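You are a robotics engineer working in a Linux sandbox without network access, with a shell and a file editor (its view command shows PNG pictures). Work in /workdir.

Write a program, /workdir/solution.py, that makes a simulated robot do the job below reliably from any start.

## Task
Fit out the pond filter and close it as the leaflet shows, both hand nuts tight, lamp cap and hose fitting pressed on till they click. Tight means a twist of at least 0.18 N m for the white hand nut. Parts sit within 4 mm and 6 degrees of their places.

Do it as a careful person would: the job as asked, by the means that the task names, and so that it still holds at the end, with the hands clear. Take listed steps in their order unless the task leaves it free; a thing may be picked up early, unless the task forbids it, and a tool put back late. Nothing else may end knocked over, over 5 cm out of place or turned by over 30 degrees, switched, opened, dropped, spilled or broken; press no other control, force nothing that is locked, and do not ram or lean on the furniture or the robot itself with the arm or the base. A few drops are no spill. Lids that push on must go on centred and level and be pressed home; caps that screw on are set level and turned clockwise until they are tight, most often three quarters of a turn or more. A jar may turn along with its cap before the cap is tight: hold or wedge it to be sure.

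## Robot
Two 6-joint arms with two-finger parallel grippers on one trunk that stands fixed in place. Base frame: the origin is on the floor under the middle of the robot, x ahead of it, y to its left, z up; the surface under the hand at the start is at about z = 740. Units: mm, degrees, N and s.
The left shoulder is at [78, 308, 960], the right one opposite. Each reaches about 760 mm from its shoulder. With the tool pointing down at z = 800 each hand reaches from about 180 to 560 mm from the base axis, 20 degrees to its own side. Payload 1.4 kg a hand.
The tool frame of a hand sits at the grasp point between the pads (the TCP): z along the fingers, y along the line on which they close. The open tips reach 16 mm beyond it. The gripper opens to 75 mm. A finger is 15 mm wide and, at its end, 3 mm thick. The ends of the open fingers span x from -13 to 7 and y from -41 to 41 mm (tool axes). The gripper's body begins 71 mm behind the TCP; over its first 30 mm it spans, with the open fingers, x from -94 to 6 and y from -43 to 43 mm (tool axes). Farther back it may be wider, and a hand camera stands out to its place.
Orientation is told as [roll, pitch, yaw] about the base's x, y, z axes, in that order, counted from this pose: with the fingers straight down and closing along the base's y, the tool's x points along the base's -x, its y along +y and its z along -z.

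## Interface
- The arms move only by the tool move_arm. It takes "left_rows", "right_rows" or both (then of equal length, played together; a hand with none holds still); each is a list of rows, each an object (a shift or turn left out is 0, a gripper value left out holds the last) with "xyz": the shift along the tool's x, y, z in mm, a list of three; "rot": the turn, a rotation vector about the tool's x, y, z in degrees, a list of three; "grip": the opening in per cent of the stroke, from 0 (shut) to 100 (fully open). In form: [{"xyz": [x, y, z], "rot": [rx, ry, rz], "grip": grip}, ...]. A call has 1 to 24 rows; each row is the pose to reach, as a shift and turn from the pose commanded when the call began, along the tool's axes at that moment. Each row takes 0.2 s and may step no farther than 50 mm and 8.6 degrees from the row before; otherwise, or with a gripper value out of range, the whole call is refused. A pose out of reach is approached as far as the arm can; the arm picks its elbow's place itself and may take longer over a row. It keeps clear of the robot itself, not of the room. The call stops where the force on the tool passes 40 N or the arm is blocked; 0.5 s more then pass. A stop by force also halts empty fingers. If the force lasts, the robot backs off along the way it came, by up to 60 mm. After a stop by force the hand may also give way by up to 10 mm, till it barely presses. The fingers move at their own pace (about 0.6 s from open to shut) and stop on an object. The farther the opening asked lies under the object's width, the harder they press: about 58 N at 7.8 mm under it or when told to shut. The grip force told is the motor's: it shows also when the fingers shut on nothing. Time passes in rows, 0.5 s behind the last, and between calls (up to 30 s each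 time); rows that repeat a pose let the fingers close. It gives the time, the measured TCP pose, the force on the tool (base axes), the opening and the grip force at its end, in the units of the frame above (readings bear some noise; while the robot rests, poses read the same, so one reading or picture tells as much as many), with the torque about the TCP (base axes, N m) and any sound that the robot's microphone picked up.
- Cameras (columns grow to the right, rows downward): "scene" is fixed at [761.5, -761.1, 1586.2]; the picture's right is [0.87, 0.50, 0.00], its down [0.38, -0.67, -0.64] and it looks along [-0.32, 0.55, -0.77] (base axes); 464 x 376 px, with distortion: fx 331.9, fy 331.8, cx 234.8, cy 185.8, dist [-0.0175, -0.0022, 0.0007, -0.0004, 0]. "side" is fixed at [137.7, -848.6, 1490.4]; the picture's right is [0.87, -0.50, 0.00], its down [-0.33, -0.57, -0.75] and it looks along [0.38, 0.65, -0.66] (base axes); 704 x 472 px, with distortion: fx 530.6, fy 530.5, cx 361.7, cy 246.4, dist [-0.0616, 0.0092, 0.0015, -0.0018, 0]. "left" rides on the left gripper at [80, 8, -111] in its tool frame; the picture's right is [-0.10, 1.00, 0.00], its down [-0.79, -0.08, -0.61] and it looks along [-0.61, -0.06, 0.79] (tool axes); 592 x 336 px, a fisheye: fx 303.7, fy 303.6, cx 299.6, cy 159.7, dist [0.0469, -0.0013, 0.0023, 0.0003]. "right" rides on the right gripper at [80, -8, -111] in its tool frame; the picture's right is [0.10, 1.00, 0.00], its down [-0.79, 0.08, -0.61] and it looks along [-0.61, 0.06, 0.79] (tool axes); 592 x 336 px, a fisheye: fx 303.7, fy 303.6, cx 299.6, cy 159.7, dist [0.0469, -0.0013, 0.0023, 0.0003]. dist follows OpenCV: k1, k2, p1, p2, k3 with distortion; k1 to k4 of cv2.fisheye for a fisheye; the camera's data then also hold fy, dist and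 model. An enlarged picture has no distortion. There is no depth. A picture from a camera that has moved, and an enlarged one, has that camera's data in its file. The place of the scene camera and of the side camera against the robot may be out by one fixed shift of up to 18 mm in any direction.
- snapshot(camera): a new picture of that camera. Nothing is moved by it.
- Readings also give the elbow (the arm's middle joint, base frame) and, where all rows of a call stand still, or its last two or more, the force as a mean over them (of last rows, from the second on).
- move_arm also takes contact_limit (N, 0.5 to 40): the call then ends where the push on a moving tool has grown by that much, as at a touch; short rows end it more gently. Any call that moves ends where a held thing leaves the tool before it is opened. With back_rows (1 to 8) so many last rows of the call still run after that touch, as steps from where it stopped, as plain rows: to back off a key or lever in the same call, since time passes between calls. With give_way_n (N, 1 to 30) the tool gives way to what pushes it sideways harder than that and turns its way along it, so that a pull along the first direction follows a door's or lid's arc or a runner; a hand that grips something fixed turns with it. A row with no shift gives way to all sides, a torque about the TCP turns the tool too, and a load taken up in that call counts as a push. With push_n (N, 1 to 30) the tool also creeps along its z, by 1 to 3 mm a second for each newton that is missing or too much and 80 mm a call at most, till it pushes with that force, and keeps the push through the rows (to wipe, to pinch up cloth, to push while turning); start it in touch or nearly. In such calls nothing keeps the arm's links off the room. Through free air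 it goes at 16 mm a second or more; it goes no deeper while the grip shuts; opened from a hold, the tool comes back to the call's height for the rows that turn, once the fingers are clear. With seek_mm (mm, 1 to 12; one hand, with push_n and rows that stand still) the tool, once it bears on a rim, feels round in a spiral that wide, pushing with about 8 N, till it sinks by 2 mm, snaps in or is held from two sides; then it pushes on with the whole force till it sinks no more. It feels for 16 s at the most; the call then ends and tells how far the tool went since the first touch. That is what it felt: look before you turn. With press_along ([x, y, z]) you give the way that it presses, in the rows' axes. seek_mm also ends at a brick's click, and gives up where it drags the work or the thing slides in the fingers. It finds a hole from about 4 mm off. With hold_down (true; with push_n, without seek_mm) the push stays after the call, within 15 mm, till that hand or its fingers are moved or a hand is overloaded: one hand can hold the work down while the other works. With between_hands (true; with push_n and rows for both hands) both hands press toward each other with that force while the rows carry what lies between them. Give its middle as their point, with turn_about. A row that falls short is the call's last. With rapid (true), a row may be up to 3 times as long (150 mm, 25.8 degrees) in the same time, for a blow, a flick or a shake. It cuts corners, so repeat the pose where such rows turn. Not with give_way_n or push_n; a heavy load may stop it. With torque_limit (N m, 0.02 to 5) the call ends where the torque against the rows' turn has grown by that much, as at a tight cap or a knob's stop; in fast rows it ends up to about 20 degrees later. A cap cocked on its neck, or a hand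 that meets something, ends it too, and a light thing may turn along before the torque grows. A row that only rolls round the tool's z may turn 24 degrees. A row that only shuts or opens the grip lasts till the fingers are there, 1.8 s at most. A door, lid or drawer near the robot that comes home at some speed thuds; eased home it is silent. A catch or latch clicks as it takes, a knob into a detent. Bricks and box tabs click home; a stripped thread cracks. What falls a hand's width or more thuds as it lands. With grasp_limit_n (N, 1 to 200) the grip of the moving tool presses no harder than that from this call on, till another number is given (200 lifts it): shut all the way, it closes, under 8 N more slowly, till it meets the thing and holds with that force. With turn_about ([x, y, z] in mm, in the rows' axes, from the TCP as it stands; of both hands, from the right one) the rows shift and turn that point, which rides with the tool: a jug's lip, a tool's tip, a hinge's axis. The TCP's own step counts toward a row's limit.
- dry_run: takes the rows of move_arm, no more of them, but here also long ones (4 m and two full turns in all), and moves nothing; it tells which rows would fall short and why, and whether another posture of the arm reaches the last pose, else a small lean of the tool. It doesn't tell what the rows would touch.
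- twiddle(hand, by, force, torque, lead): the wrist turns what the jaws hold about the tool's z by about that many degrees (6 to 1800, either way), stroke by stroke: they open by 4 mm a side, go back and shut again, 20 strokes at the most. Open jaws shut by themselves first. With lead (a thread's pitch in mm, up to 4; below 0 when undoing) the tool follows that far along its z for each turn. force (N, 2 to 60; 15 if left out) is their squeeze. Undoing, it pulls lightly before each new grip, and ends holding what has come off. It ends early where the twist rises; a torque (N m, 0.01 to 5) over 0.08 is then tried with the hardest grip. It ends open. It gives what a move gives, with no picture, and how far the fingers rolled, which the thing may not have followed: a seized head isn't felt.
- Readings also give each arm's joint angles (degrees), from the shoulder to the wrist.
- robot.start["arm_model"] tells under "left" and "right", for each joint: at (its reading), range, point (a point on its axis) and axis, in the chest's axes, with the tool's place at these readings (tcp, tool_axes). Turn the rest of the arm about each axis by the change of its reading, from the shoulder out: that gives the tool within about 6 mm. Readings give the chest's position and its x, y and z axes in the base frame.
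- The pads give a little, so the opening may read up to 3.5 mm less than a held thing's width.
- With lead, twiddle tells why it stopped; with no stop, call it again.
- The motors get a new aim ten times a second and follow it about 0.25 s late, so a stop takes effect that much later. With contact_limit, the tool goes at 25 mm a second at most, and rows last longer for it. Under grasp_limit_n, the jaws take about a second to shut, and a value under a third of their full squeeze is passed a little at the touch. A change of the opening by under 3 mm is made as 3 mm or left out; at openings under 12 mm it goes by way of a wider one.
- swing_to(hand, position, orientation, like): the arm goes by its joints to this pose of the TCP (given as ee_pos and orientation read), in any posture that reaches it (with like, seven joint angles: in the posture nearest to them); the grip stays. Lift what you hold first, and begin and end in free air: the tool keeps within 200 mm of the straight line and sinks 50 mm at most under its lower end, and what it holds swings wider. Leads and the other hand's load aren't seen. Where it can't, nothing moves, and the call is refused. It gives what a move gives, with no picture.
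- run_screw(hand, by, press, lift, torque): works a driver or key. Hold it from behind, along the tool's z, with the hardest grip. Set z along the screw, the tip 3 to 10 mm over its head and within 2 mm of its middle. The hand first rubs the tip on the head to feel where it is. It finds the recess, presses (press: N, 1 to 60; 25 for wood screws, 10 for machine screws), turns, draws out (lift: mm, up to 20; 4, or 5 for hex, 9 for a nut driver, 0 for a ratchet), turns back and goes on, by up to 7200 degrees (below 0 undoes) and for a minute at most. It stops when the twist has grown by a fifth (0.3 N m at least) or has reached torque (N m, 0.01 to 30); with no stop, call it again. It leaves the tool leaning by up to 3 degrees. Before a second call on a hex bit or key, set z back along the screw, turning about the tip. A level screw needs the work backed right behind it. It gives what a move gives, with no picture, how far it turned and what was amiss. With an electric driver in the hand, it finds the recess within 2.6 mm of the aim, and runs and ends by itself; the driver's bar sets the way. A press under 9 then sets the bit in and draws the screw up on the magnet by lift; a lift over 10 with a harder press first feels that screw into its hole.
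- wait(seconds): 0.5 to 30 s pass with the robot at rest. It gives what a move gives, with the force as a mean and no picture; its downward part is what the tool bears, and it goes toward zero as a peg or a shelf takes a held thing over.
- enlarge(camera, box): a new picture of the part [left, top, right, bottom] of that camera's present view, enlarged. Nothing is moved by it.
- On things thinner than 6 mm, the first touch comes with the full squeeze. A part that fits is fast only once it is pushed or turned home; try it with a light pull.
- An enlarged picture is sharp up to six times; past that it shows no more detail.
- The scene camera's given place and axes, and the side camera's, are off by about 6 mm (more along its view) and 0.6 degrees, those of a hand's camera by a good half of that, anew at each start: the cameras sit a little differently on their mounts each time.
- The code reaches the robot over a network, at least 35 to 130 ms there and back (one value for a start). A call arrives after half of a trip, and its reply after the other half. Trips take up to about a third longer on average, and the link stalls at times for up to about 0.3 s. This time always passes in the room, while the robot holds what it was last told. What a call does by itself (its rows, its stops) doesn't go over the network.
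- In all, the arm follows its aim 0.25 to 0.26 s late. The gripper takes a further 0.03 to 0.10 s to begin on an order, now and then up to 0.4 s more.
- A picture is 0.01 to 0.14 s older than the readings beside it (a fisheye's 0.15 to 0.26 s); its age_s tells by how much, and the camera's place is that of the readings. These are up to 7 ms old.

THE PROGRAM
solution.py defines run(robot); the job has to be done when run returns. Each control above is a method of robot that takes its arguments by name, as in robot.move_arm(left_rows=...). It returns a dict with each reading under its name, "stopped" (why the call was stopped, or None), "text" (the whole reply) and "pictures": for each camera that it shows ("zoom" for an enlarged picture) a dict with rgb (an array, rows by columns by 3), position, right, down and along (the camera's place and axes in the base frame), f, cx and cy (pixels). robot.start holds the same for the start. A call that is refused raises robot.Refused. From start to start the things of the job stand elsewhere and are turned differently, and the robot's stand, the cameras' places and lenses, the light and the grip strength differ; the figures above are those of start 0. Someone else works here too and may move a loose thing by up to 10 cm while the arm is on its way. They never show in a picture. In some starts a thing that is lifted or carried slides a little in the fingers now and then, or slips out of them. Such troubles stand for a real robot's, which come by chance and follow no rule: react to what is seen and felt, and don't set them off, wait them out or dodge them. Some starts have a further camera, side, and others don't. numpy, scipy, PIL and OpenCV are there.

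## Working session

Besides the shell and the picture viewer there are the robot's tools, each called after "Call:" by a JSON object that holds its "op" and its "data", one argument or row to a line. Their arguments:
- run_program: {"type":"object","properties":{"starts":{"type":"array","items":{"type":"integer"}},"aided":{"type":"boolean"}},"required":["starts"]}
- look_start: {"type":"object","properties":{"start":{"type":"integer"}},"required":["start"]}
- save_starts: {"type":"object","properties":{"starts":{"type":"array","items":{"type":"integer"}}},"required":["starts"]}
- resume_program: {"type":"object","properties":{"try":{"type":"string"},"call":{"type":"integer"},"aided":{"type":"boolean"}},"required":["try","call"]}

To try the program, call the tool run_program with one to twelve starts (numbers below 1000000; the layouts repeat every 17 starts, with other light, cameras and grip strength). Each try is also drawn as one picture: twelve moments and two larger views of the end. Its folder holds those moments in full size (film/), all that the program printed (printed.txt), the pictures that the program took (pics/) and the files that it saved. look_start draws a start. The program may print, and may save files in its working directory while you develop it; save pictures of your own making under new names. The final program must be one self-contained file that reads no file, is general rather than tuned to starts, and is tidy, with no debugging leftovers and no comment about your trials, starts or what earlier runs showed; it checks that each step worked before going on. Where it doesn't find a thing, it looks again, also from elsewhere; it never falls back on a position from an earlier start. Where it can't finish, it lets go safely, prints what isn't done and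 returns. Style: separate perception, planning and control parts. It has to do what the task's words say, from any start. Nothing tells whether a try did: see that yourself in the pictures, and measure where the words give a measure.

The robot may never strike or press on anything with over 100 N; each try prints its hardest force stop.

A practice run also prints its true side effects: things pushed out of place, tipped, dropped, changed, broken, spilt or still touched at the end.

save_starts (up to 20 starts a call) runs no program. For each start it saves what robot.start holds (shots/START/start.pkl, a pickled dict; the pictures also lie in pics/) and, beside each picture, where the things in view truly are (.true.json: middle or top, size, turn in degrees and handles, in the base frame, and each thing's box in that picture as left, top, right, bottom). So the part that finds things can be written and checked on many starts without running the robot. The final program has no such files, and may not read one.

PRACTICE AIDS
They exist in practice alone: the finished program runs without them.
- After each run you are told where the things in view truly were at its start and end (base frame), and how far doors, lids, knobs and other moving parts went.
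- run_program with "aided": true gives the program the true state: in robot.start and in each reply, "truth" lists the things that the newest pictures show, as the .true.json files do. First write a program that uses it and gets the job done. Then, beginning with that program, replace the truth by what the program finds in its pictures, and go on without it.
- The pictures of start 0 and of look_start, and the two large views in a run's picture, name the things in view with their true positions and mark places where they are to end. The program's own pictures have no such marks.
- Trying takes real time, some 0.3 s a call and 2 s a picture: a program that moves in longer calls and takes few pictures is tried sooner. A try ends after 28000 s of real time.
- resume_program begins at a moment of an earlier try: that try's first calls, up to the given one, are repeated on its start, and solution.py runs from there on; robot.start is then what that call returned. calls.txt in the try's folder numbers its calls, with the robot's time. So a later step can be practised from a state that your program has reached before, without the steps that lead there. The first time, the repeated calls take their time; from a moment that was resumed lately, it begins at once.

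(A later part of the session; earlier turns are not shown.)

```bash
cd /workdir; ls; ls src tools exp; wc -l src/*; cat dev.json; cat exp/s2.py; cat runs/017_start5/log.txt | tail -30; ls runs/017_start5 runs/017_start5/ov
```

```text
__pycache__
backups
dev.json
exp
pics
runs
shots
solution.py
src
start0
tools
view
exp:
base.py
e1.py
e2.py
e3.py
e4.py
e5.py
e6.py
e7.py
e8.py
s1.py
s2.py
shapes1.py
t1.py
t10.py
t11.py
t12.py
t13.py
t14.py
t15.py
t16.py
t17.py
t18.py
t19.py
t2.py
t2b.py
t3.py
t4.py
t5.py
t6.py
t7.py
t8.py
t9.py

src:
a_head.py
a_kinematics.py
b_solids.py
c_robot.py
c_things.py
d_vision.py
e_filter.py
f_map.py
g_search.py
h_plan.py
h_tasks.py
i_arm.py
j_rig.py
k_handling.py
l_job.py

tools:
avg.py
brief.sh
build.sh
bundle.py
calls.py
dev.py
ed.py
geo.py
hooks.py
lg.sh
mont.py
rec.py
rect.py
replay.py
show.py
truth.py
   101 src/a_head.py
    95 src/a_kinematics.py
   156 src/b_solids.py
    60 src/c_robot.py
   151 src/c_things.py
   295 src/d_vision.py
   146 src/e_filter.py
   148 src/f_map.py
   245 src/g_search.py
   295 src/h_plan.py
    27 src/h_tasks.py
   185 src/i_arm.py
    77 src/j_rig.py
   197 src/k_handling.py
    75 src/l_job.py
  2253 total
{"script":"/workdir/exp/s2.py","state":"/workdir/runs/016_start5/state_597.pkl"}
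def tell(t, tag):
    r = robot.enlarge(camera=t.limb.name, box=[200, 0, 400, 200])
    tr = [x for x in r.get('truth', []) if 'nut' in x['name']]
    say(tag, 'h %.1f' % t.height, t.arm.load().round(1), 'open %.1f' % t.limb.opening, 'J6 %.0f' % (t.limb.angles[5] / DEG), [{k: v for k, v in x.items() if k not in ('box', 'size', 'name')} for x in tr][:1])
thing, seat = job.things['nut 1'], job.seats['nut 1']
while True:
    source = job.where(thing); leg = first_leg(job.world, thing, source, seat); note('leg', thing.route)
    t = Transfer(job.rig, thing, leg); t.take(source.lift); t.bring()
    if leg.destination is seat: break
    t.put_down(); t.let_go()
t.inspect(free=True); height = seat.gates[0][0]; tol = np.r_[.5, .5, 3, 1 * DEG, 1 * DEG, 1]
t.aim(height, tol * (3, 3, 1, 1, 1, 3)); t.inspect(); t.aim(height, tol); t.inspect(); t.aim(height, tol); tell(t, 'hover')
t.arm.drop(t.height - height + 7, t.foot); tell(t, 'dropped'); t.inspect()
t.arm.press(4, t.foot); tell(t, 'pressed'); t.inspect()
for k in range(4):
    centre = pose(t.station.frame[:3, 3])
    t.arm.slide(shifted(centre @ upright((0, 0, 0), -20 * DEG) @ inverse(centre) @ t.limb.frame, -1 * Z), 0.5, free=False); tell(t, 'turned')
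t.inspect()
 597     0   leg ([('right', array([227., 142., 740.]), 23), ('left', array([414., 185., 853.]), 0)], np.float64(15.8))
 601  1012    track r nut 1 sup 0.49 mer 0.49 n 136  [-0.3 -2.3 -0.2] [-0.1  0.3 -0.2]
 601  1012 Traceback (most recent call last):
  File "solution.py", line 2339, in run
    if 'script' in config: exec(open(config['script']).read(), globals(), dict(job=job, robot=robot))
                           ~~~~^^^^^^^^^^^^^^^^^^^^^^^^^^^^^^^^^^^^^^^^^^^^^^^^^^^^^^^^^^^^^^^^^^^^^^
  File "<string>", line 8, in <module>
  File "solution.py", line 2009, in take
    self.find_again(wide=True)
    ~~~~~~~~~~~~~~~^^^^^^^^^^^
  File "solution.py", line 2055, in find_again
    raise Trouble(f"the {thing.name} is not where it was")
<run_path>.Trouble: the nut 1 is not where it was

runs/017_start5:
calls.txt
film
film.png
log.txt
ov
pics
printed.txt
replies.pkl
solution.py
state_601.pkl

runs/017_start5/ov:
0601.jpg
```

```bash
cd /workdir; cat src/a_head.py src/a_kinematics.py src/b_solids.py src/c_robot.py src/c_things.py
```

```text
"""Fits out the pond filter and closes it as its leaflet shows.

The file has four parts: the shapes of the things, perception (model fitting in pictures and a
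filter that keeps the map and the arms' calibration), planning (grasps and free paths) and
control (the arms, and the steps of the job). Lengths are in mm, angles in radians.
"""
import collections
import copy
import functools
import itertools

import cv2
import numpy as np
from scipy.sparse.csgraph import dijkstra
from scipy.spatial import ConvexHull
from scipy.spatial.transform import Rotation

# ======================================================================================
# Geometry
# ======================================================================================

DEG = np.pi / 180
X, Y, Z = np.eye(3)
FINGERS_DOWN = np.diag([-1.0, 1.0, -1.0])


def rotation(vector):
    return cv2.Rodrigues(np.array(vector, float))[0]


def rotation_vector(matrix):
    return Rotation.from_matrix(matrix).as_rotvec()


def pose(place=(0, 0, 0), turn=None):
    result = np.eye(4)
    result[:3, 3] = place
    if turn is not None:
        result[:3, :3] = turn
    return result


def upright(place, yaw=0.0):
    return pose(place, rotation(Z * yaw))


def inverse(frame):
    return pose(-frame[:3, :3].T @ frame[:3, 3], frame[:3, :3].T)


def apply(frame, points):
    return np.asarray(points) @ frame[:3, :3].T + frame[:3, 3]


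def shifted(frame, shift):
    return pose(frame[:3, 3] + shift, frame[:3, :3])


def nudged(frame, step):
    """The frame, shifted and turned by a six-vector along its own axes."""
    return frame @ pose(step[:3], rotation(step[3:]))


def step_between(start, end):
    relative = inverse(start) @ end
    return np.r_[relative[:3, 3], rotation_vector(relative[:3, :3])]


def blend(start, end, share):
    turn = rotation_vector(start[:3, :3].T @ end[:3, :3])
    return pose(start[:3, 3] + share * (end[:3, 3] - start[:3, 3]), start[:3, :3] @ rotation(share * turn))


def adjoint(frame):
    """Maps a small step along the frame's axes to the same step along its parent's axes."""
    result = np.kron(np.eye(2), frame[:3, :3])
    result[:3, 3:] = np.cross(frame[:3, 3], frame[:3, :3].T).T
    return result


def unit(vectors):
    return vectors / np.maximum(np.linalg.norm(vectors, axis=-1, keepdims=True), 1e-9)


def yaw_of(frame):
    return np.arctan2(frame[1, 0], frame[0, 0])


def angle_between(a, b):
    return np.arccos(np.clip(unit(a) @ unit(b), -1, 1))


def tool_pose(place, yaw, tilt=0.0):
    """A hand that heads along yaw, its fingers tilted from straight down toward that heading."""
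    return pose(place, rotation(Z * yaw) @ rotation(-Y * tilt) @ FINGERS_DOWN)


def spread(lengths, angles):
    """Covariance of a step, from standard deviations in mm and in degrees."""
    return np.diag(np.r_[np.broadcast_to(lengths, 3), np.broadcast_to(angles, 3) * DEG] ** 2)


def turns(axis, angles):
    """Rotation matrices about one axis, for an array of angles."""
    cross = np.cross(np.eye(3), axis)
    angles = np.asarray(angles)[..., None, None]
    return np.eye(3) + np.sin(angles) * cross + (1 - np.cos(angles)) * (cross @ cross)


def wrapped(angles):
    return (angles + np.pi) % (2 * np.pi) - np.pi


class Chain:
    """An arm's kinematics. Its angles count from the posture with the upper arm up and the hand ahead."""

    ZERO = np.array([0, 0, 90, 0, 90, 0]) * DEG
    AXES = np.array([Z, Y, Y, Y, Z, X])
    TOOL = np.column_stack([-Z, Y, X])
    LEAST_BEND = 7 * DEG
    SHYNESS = np.array([0, 0, 8, 0, 0, 0]) * DEG

    def __init__(self, model, chest):
        ranges = np.array(model["range"]) * DEG
        self.used = np.flatnonzero(ranges[:, 1] > ranges[:, 0])
        motion, points, axes = np.eye(4), [], []
        for joint, zero in zip(self.used, self.ZERO):
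            point, axis = np.add(model["point"][joint], chest), unit(np.array(model["axis"][joint]))
            points.append(apply(motion, point))
            axes.append(motion[:3, :3] @ axis)
            motion = motion @ pose(point, rotation(axis * (zero - model["at"][joint] * DEG))) @ pose(-point)
        self.signs = np.sign((axes * self.AXES).sum(1))
        self.base = np.r_[points[0][:2], points[1][2]]
        wrist = (points[4][0], 0, points[5][2])
        path = [self.base, *points[1:4], wrist, wrist, apply(motion, np.add(model["tcp"], chest))]
        self.links = np.diff(path, axis=0) * [1, 0, 1]
        self.upper, self.fore = (complex(link[0], link[2]) for link in self.links[1:3])
        self.limits = np.sort((ranges[self.used] - self.ZERO[:, None]) * self.signs[:, None], axis=1)
        self.limits[2, 0] = self.LEAST_BEND - np.angle(self.upper / self.fore)

    def frames(self, angles):
        """The frames of the six joints and of the tool, for one posture or for many."""
        angles = np.asarray(angles)
        result = np.zeros(angles.shape[:-1] + (7, 4, 4))
        result[..., 3, 3] = 1
        turn, place = np.eye(3), self.base
        for joint in range(6):
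            turn = turn @ turns(self.AXES[joint], angles[..., joint])
            result[..., joint, :3, :3], result[..., joint, :3, 3] = turn, place
            place = place + turn @ self.links[joint]
        result[..., 6, :3, :3], result[..., 6, :3, 3] = turn @ self.TOOL, place
        return result

    def tool(self, angles):
        return self.frames(angles)[..., 6, :, :]

    def jacobian(self, angles):
        """The tool's step along its own axes for each joint's turn."""
        frames = self.frames(angles)
        axes = np.einsum("jab,jb->ja", frames[:6, :3, :3], self.AXES)
        shifts = np.cross(axes, frames[6, :3, 3] - frames[:6, :3, 3])
        return np.vstack([(shifts @ frames[6, :3, :3]).T, (axes @ frames[6, :3, :3]).T])

    def levers(self, angles, point):
        """How fast a point of the tool rises with each joint's turn."""
        frames = self.frames(angles)
        axes = np.einsum("jab,jb->ja", frames[:6, :3, :3], self.AXES)
        return np.cross(axes, apply(frames[6], point) - frames[:6, :3, 3])[:, 2]

    def solve(self, tools):
        """The posture, elbow up, for one tool pose or for many. Check it with room()."""
        hand = tools[..., :3, :3] @ self.TOOL.T
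        wrist = tools[..., :3, 3] - hand @ self.links[5] - self.base
        heading = np.arctan2(wrist[..., 1], wrist[..., 0])
        hand = turns(Z, -heading) @ hand
        pitch = np.arctan2(-hand[..., 2, 0], hand[..., 0, 0])
        reach = (np.hypot(wrist[..., 0], wrist[..., 1]) - self.links[0, 0] + 1j * wrist[..., 2]
                 - self.links[3, 0] * np.exp(-1j * pitch))
        cosine = (abs(reach) ** 2 - abs(self.upper) ** 2 - abs(self.fore) ** 2) / (2 * abs(self.upper * self.fore))
        elbow = np.arccos(np.clip(cosine, -1, 1)) - np.angle(self.upper / self.fore)
        shoulder = np.angle((self.upper + self.fore * np.exp(-1j * elbow)) / reach)
        return np.stack([heading, shoulder, elbow, wrapped(pitch - shoulder - elbow),
                         np.arcsin(np.clip(hand[..., 1, 0], -1, 1)), np.arctan2(-hand[..., 1, 2], hand[..., 1, 1])], -1)

    def room(self, angles):
        """The angle by which the posture keeps clear of the joints' limits and of a straight elbow."""
        return np.minimum(angles - self.limits[:, 0] - self.SHYNESS, self.limits[:, 1] - angles).min(-1)

    def read(self, joint_readings, tool):
        """The posture that agrees best with the rounded readings of the joints and of the tool."""
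        angles = (np.array(joint_readings)[self.used] * DEG - self.ZERO) * self.signs
        weights = 1 / np.r_[[0.08] * 3, [0.06 * DEG] * 3]
        rows = np.vstack([self.jacobian(angles) * weights[:, None], np.eye(6) / (0.05 * DEG)])
        misses = np.r_[step_between(self.tool(angles), tool) * weights, np.zeros(6)]
        return angles + np.linalg.lstsq(rows, misses, rcond=None)[0]


# ======================================================================================
# Shapes
# ======================================================================================

EDGE_SPACING = 1.5


class Solid:
    """A convex piece of one material, with points along those edges that a camera may see."""

    frame = np.eye(4)

    def __init__(self, corners, material, lines=(), sharp=True):
        self.corners = np.array(corners, float)
        self.material = material
        self.sharp = sharp
        hull = ConvexHull(self.corners)
        planes, self.volume = np.unique(hull.equations.round(6), axis=0), hull.volume
        self.normals, self.offsets = planes[:, :3], -planes[:, 3]
        self.centre = (self.corners.min(0) + self.corners.max(0)) / 2
        self.radius = np.linalg.norm(self.corners - self.centre, axis=1).max()
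        self.lines = [self.along(*line) for line in lines]

    @staticmethod
    def along(start, end):
        count = max(2, int(np.linalg.norm(end - start) / EDGE_SPACING))
        shares = (np.arange(count)[:, None] + 0.5) / count
        return np.c_[start + shares * (end - start), np.tile((end - start) / count, (count, 1))]

    def moved(self, frame):
        other, turn = copy.copy(self), frame[:3, :3].T
        other.corners, other.centre = apply(frame, self.corners), apply(frame, self.centre)
        other.normals, other.frame = self.normals @ turn, frame @ self.frame
        other.offsets = self.offsets + other.normals @ frame[:3, 3]
        other.lines = [np.c_[apply(frame, line[:, :3]), line[:, 3:] @ turn] for line in self.lines]
        return other

    def edges(self, eye):
        """Rows of a point and the way to the next point."""
        return self.lines

    def distance(self, points):
        return (points @ self.normals.T - self.offsets).max(-1)


class Box(Solid):
    def __init__(self, xs, ys, zs, material, frame=np.eye(4), sharp=True):
        self.low, self.high = np.sort(np.array([xs, ys, zs], float)).T
        self.frame = frame
        corners = np.array(list(itertools.product(xs, ys, zs)), float)
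        pairs = [apply(frame, pair) for pair in itertools.combinations(corners, 2) if (pair[0] != pair[1]).sum() == 1]
        super().__init__(apply(frame, corners), material, pairs, sharp)

    def distance(self, points):
        points = apply(inverse(self.frame), points)
        beyond = np.maximum(self.low - points, points - self.high)
        return np.linalg.norm(np.maximum(beyond, 0), axis=-1) + np.minimum(beyond.max(-1), 0)


class Blunt(Box):
    """A box with softened edges, of which only the outline can be seen."""

    def edges(self, eye):
        facing = self.normals @ eye > self.offsets
        return [line for line in self.lines if facing[abs(self.normals @ line[0, :3] - self.offsets) < 1e-2].sum() == 1]


class Round(Solid):
    """A cylinder or a cone's frustum about the z of its frame."""

    def __init__(self, radii, zs, material, frame=np.eye(4), sharp=True):
        self.radii, self.zs, self.frame = np.broadcast_to(radii, 2).astype(float), zs, frame
        super().__init__(np.vstack([self.circle(r, z, 24)[:, :3] for r, z in zip(self.radii, zs)]), material,
                         sharp=sharp)
        self.lines = [self.circle(r, z, max(16, int(2 * np.pi * r / EDGE_SPACING))) for r, z in zip(self.radii, zs)]

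    def circle(self, radius, z, count):
        angles = np.arange(count) * 2 * np.pi / count
        out = np.c_[np.cos(angles), np.sin(angles), np.zeros(count)] * radius
        return np.c_[apply(self.frame, out + Z * z), np.cross(Z, out) @ self.frame[:3, :3].T * 2 * np.pi / count]

    def edges(self, eye):
        eye = apply(inverse(self.frame), eye)
        radius_at_eye = self.radii[0] + np.diff(self.radii)[0] * (eye[2] - self.zs[0]) / np.diff(self.zs)[0]
        cosine = radius_at_eye / max(np.hypot(*eye[:2]), 1e-6)
        outline = []
        for side in (-1, 1) if abs(cosine) < 1 else ():
            angle = np.arctan2(eye[1], eye[0]) + side * np.arccos(cosine)
            ends = [(r * np.cos(angle), r * np.sin(angle), z) for r, z in zip(self.radii, self.zs)]
            outline.append(self.along(*apply(self.frame, ends)))
        return self.lines + outline

    def distance(self, points):
        local = apply(inverse(self.frame), points)
        out = np.hypot(local[..., 0], local[..., 1]) - self.radii.max()
        up = np.maximum(self.zs[0] - local[..., 2], local[..., 2] - self.zs[1])
        return np.hypot(np.maximum(out, 0), np.maximum(up, 0)) + np.minimum(np.maximum(out, up), 0)


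class Shape:
    """Solids that move as one. Marks are seen, like print or the mouth of a hole, but not felt."""

    def __init__(self, solids, marks=()):
        self.solids, self.marks = list(solids), list(marks)
        self.seen = self.solids + self.marks
        self.corners = np.vstack([solid.corners for solid in self.solids])
        self.low, self.high = self.corners.min(0), self.corners.max(0)
        self.centre = (self.low + self.high) / 2
        self.radius = np.linalg.norm(self.corners - self.centre, axis=1).max()

    def edges(self, eye):
        return np.vstack([line for solid in self.seen if solid.sharp for line in solid.edges(eye)])

    def distance(self, points):
        return np.min([solid.distance(points) for solid in self.solids], axis=0)

    def joined(self, other, frame):
        return Shape(self.solids + [solid.moved(frame) for solid in other.solids],
                     self.marks + [mark.moved(frame) for mark in other.marks])

    def cloud(self):
        """Points spread over its surface."""
        axes = [np.linspace(low, high, int((high - low) / 16) + 2) for low, high in zip(self.low, self.high)]
        points = np.stack(np.meshgrid(*axes), -1).reshape(-1, 3)
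        corners = np.vstack([solid.corners[::3 if len(solid.corners) > 8 else 1] for solid in self.solids])
        return np.vstack([points[abs(self.distance(points)) < 2], corners])

    def weight_centre(self):
        return np.average([solid.centre for solid in self.solids], axis=0, weights=[s.volume for s in self.solids])

    def rests(self):
        """The poses, standing first, in which it can lie on a top when it is tipped about its y."""
        profile, centre = self.corners[:, ::2], self.weight_centre[::2]
        hull, result = ConvexHull(profile), [np.eye(4)]
        for ends, (x, z, offset) in sorted(zip(hull.simplices, hull.equations), key=lambda side: side[1][1]):
            along = (profile[ends] - centre) @ [z, -x]
            if x > -1e-6 and z > -0.5 and min(along.max(), -along.min()) > max(2, -0.1 * (centre @ [x, z] + offset)):
                result.append(pose(-offset * Z, rotation(Y * np.arctan2(x, -z))))
        return result


def at(x, y=0.0):
    return pose((x, y, 0))


def both(half):
    return -half, half


def mouth(radius, z, frame=np.eye(4)):
    return Round(radius, (z - 0.05, z + 0.05), "any", frame)


# The finger's profile in the tool's axes: z, thickness, and x of its slanted edge.
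FINGER = ((16, 2, -5), (13, 2.5, -8), (0, 4.5, -19), (-16, 8.2, -34), (-34, 16, -46), (-50, 22.7, -75), (-62, 24, -94))
FINGER_BACK = 7.0
STROKE = 75.0
HAND_WEIGHT_AT = (-40, 0, -130)
PAD_MIDDLE = np.array([-2.0, 0.0, 6.0])


@functools.lru_cache(maxsize=64)
def hand_shape(opening):
    solids = [Box((-94, 9), both(42), (-95, -62), "hand", sharp=False),
              Round(29, (-200, -95), "hand", at(-44), sharp=False),
              Box((-15, 68), both(9), (-128, -118), "hand", sharp=False),
              Box((68, 102), both(22), (-138, -100), "hand", sharp=False)]
    for side in (-1, 1):
        rings = []
        for z, thickness, front in FINGER:
            back, inner = min(FINGER_BACK, 21.6 - z), side * (opening / 2 + 0.1)
            rings.append(np.array([(back, inner, z), (back, inner + side * thickness, z),
                                   (front, inner + side * thickness, z), (front, inner + side * 1.2 * (z < 0), z)]))
        for lower, upper in zip(rings, rings[1:]):
            lines = [(lower[1], upper[1]), (lower[3], upper[3])] if upper[0, 2] > -60 else []
            tip = [(lower[0], lower[1]), (lower[0], lower[3])] if lower is rings[0] else []
            solids.append(Solid(np.vstack([lower, upper]), "hand", lines + tip))
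        solids.append(Box((-94, 9), (side * opening / 2, side * (opening / 2 + 25)), (-74, -60), "hand", sharp=False))
    return Shape(solids)


@functools.lru_cache(maxsize=64)
def hand_balls(opening):
    """Rows of a centre and a radius, in the tool's axes, that together fill the hand."""
    balls = [(x, y, -80, 16) for x in (-80, -56, -32, -6) for y in (-28, 0, 28)]
    balls += [(-44, 0, z, 31) for z in (-108, -135)] + [(-80, 0, -102, 18)]
    balls += [(87, y, -120, 17) for y in both(7)] + [(x, 0, -122, 11) for x in (0, 20, 40, 60)]
    levels, thicknesses, fronts = np.array(FINGER[::-1], float).T
    for z, count in ((14.5, 3), (9, 4), (2, 5), (-6, 5), (-16, 5), (-27, 4), (-40, 4), (-59, 5)):
        radius = np.interp(z, levels, thicknesses) / 2 + 0.3
        for x in np.linspace(np.interp(z, levels, fronts) + radius, FINGER_BACK - radius + 0.5, count):
            balls += [(x, y, z, radius) for y in both(opening / 2 + radius)]
    return np.array(balls, float)


def rod(start, end, radius, material):
    way = np.subtract(end, start)
    across = unit(np.cross(way, Y))
    frame = pose(start, np.column_stack([across, np.cross(unit(way), across), unit(way)]))
    return Round(radius, (0, np.linalg.norm(way)), material, frame, sharp=False)


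# By the number of the joint that carries them: the arm's links as seen, and balls that fill them.
LINK_SHAPES = {1: Shape([rod((0, 0, -30), (0, 0, 300), 38, "any")]),
               2: Shape([rod((-20, 0, 55), (275, 0, 60), 36, "any")]),
               3: Shape([rod((-10, 0, 0), (60, 0, 0), 34, "hand"), rod((74, 0, -30), (74, 0, 98), 34, "hand")])}
LINK_BALLS = {1: np.array([(0, 0, z, 48) for z in (140, 200, 264)], float),
              2: np.array([(x, 0, 60, 42) for x in (20, 65, 110, 155, 200, 245)], float),
              3: np.array([(74, 0, 0, 42), (74, 0, 68, 45)], float)}
TRUNK = Shape([Box((-100, 162), both(420), (793, 857), "hand", sharp=False),
               Round(45, (857, 1700), "hand", sharp=False)]
              + [Round(55, (857, 965), "hand", at(60, y), sharp=False) for y in both(300)])

TABLE_Z, TABLE_SIZE = 740.0, np.array([712.0, 1218.0])
FLOOR, RIM, LID_TOP, STUD_TOP = 8.0, 108.4, 113.4, 128.0
STUD_X, INLET_X, OUTLET_X, ROW_Y = 142.0, -95.0, 84.0, 45.0
DIVIDER_XS = (-64.0, 41.0)
PAD_XS = (-44.5, -11.5, 21.5)
ALONG_X = rotation(Y * 90 * DEG)


def tank_shape():
    solids = [Box(both(125), both(75), (5.2, FLOOR), "tank"),
              Round(13.6, (125, 151), "black", pose((0, 0, 31.2), ALONG_X))]
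    marks = [Box(both(75.1), (-75.1, -75), zs, material) for zs, material in (((32, 62), "label"), ((62, 82), "any"))]
    marks += [Round(10.5, (FLOOR, 21.2), "grey", at(OUTLET_X))]
    marks += [Round(radii, zs, "grey", at(INLET_X, y))
              for radii, zs in ((4.05, (FLOOR, 34.6)), ((4.05, 1.85), (34.6, 40.4))) for y in (-ROW_Y, 0, ROW_Y)]
    for side in (-1, 1):
        solids += [Box(both(125), (70 * side, 75 * side), (5.2, 108), "tank"),
                   Box((120 * side, 125 * side), both(75), (5.2, 108), "tank"),
                   Blunt(both(155.9), (72 * side, 78.9 * side), (102.7, 109.2), "tank"),
                   Blunt((122 * side, 155.9 * side), both(78.9), (102.7, 109.2), "tank"),
                   Round(4, (109.2, 127.7), "steel", at(STUD_X * side))]
        ribs = [(x + 4 * way, 1.65, 96) for x in DIVIDER_XS for way in (-1, 1)] + [(-28, 2.6, 80), (5, 2.6, 80)]
        marks += [Box((x - half, x + half), (64.1 * side, 72 * side), (FLOOR, top), "tank") for x, half, top in ribs]
        marks += [Round(23.9, (FLOOR, 20), "tank", at(OUTLET_X, ROW_Y * side)), mouth(21.4, 20, at(OUTLET_X, ROW_Y * side))]
    return Shape(solids, marks)


def lid_shape():
    return Shape([Box(both(156), both(79), (0, 5), "lid"),
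                  Box(both(45), both(7.3), (5, 28.5), "lid"),
                  Round(15, (5, 12.2), "yellow", at(INLET_X)),
                  Round(16, (5, 16), "purple", at(OUTLET_X))],
                 [mouth(10.5, 12.2, at(INLET_X)), mouth(12.5, 16, at(OUTLET_X))]
                 + [mouth(5, 5, at(x)) for x in both(STUD_X)])


def divider_shape(colour, slits):
    return Shape([Box(both(2), both(68.8), (0, 87.8), colour)],
                 [Box(both(2.1), both(52), slits, "any", sharp=False)])


def pad_shape(colour):
    return Shape([Box(both(12.7), both(68), (0, 3.5), "dark"),
                  Box(both(12.8), both(67.8), (3.5, 68.4), colour),
                  Box(both(4.8), both(68.2), (68.4, 72), "dark"),
                  Box(both(4.7), both(19.6), (72, 93), colour + " tab")])


def brush_shape():
    return Shape([Round(19, (0, 3), "black"), Round(18.6, (3, 65), "black", sharp=False), Round(15, (65, 68), "black"),
                  Round(11, (68, 70), "dark"), Round(7.55, (70, 90.7), "white"), Round((7.55, 6.4), (90.7, 92), "white")])


def cartridge_shape(colour):
    return Shape([Round(21, (0, 8.3), colour), Round(20.7, (8.3, 62), "any", sharp=False),
                  Round(21, (62, 67), colour), Round(8, (67, 90.6), colour)])


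def standpipe_shape():
    return Shape([Round(14.9, (0, 87.3), "pipe")], [mouth(10.8, 87.3)])


def lamp_shape():
    return Shape([Round(7, (0, 81.6), "glass"), Round(12, (81.6, 105), "white")])


def nut_shape():
    return Shape([Round(8.4, (0, 6.6), "any"), Round(14.5, (6.6, 18.1), "white")], [mouth(3.4, 18.1)])


def cap_shape():
    return Shape([Round(19.9, (0, 30), "purple"), Round((19.9, 17.9), (30, 32), "purple")])


def fitting_shape():
    return Shape([Round(9.8, (0, 12), "yellow"), Round(16.7, (12, 18), "yellow"), Round(10.7, (18, 47.8), "yellow")],
                 [mouth(6.9, 0), mouth(6.9, 47.8)])


def rack_shape():
    rails = [Box((x + 2.7 * side, x + 10 * side), both(49.8), (7.7, 29.7), "rack") for x in both(22) for side in (-1, 1)]
    return Shape([Box(both(36), (-128, 72), (0, 7.7), "rack"), Round(12.8, (7.7, 33.4), "rack", at(0, -110))] + rails)


def leaflet_shape():
    board = pose((0, 0, 3), rotation(Y * 30 * DEG))
    return Shape([Box((0, 188), both(208.5), (0, 3), "label"), Box((0, 3), both(208.5), (0, 301), "label", board)],
                 [Box((-0.1, 0), both(199), (10, 268), "any", board, sharp=False)])


def table_shape():
    """The table, with its origin on the middle of its top, its two posts and the fence to its left."""
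    posts = [Box((295, 356), (545 * side, 609 * side), (0, 1200), "any", sharp=False) for side in (-1, 1)]
    fence = Box((-900, 900), (680, 720), (-700, 1200), "any", sharp=False)
    return Shape([Box(*map(both, TABLE_SIZE / 2), (-30, 0), "wood"), fence] + posts)


BARE_TABLE = Shape([Box((190, 800), both(500), (TABLE_Z - 30, TABLE_Z), "wood", sharp=False)])


# Where the fingers may close on a part: along the y of a frame. With the part's width there and a cost.
Hold = collections.namedtuple("Hold", "frame width cost")


class Part:
    """A kind of thing. Its symmetry is the number of turns about its z that leave it the same (0: any)."""

    def __init__(self, shape, symmetry=1, holds=(), squeeze=40, weight=0.4, yaws=None):
        self.weight = weight
        self.shape, self.symmetry, self.holds, self.squeeze, self.yaws = shape, symmetry, holds, squeeze, yaws
        self.twins = np.array([upright((0, 0, 0), yaw) for yaw in np.arange(0, 360, 360 / (symmetry or 24)) * DEG])

    def has_heading(self, frame):
        return self.symmetry > 0 or abs(frame[2, 2]) < 0.9

    def distinct_yaws(self, rest, step=10):
        if self.yaws is not None or not self.has_heading(rest):
            return np.zeros(1) if self.yaws is None else self.yaws
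        return np.arange(0, 360 / (self.symmetry if abs(rest[2, 2]) > 0.9 else 1), step) * DEG


def on_axis(*rows):
    return [Hold(pose(Z * z), width, cost) for z, width, cost in rows]


def job_parts():
    """The things of the job, in the order in which they are best searched for."""
    across = 90 * DEG
    tab = [Hold(upright((0, 0, 85), across), 10, 0), Hold(pose((0, 0, 85)), 40, 1.5)]
    edge = [Hold(upright((0, y, 78), across), 4, abs(y) / 25) for y in (-30, 0, 30)]
    handle = [Hold(upright((x, 0, 19), yaw), 15, abs(x) / 12) for x in (-18, 0, 18) for yaw in (0, np.pi)]
    cage = on_axis((82, 16, 0), (52, 42, 1.5))
    ends = [Hold(pose((0, 0, 24), rotation(X * across)), 48, 2)]
    brush = Part(brush_shape(), 0, on_axis((83, 15, 0)))
    nut = Part(nut_shape(), 0, on_axis((15.5, 29, 0), (18, 29, 0.7)))
    return {"table": Part(table_shape()), "tank": Part(tank_shape()), "lid": Part(lid_shape(), 1, handle, 58, 2.2),
            "leaflet": Part(leaflet_shape(), yaws=np.arange(-25, 26, 5) * DEG),
            **{colour + " pad": Part(pad_shape(colour), 2, tab) for colour in ("blue", "red", "green")},
            **{colour + " cartridge": Part(cartridge_shape(colour), 0, cage) for colour in ("orange", "purple")},
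            "rack": Part(rack_shape()), "yellow divider": Part(divider_shape("yellow", (6, 42)), 2, edge),
            "white divider": Part(divider_shape("white", (44, 80)), 2, edge),
            "lamp": Part(lamp_shape(), 0, on_axis((104.5, 24, 0))),
            "brush 1": brush, "brush 2": brush, "brush 3": brush,
            "standpipe": Part(standpipe_shape(), 0, on_axis((78, 30, 0), (55, 30, 1), (33, 30, 1), (10, 30, 1))),
            "lamp cap": Part(cap_shape(), 0, on_axis((20, 40, 0), (13, 40, 0.5))),
            "hose fitting": Part(fitting_shape(), 0, on_axis((33, 22, 0), (15, 34, 1), (4, 20, 1)) + ends),
            "nut 1": nut, "nut 2": nut}


IN_RACK = {"yellow divider": (-22, 0, 7.7), "white divider": (22, 0, 7.7), "lamp": (0, -110, 7.7)}
```

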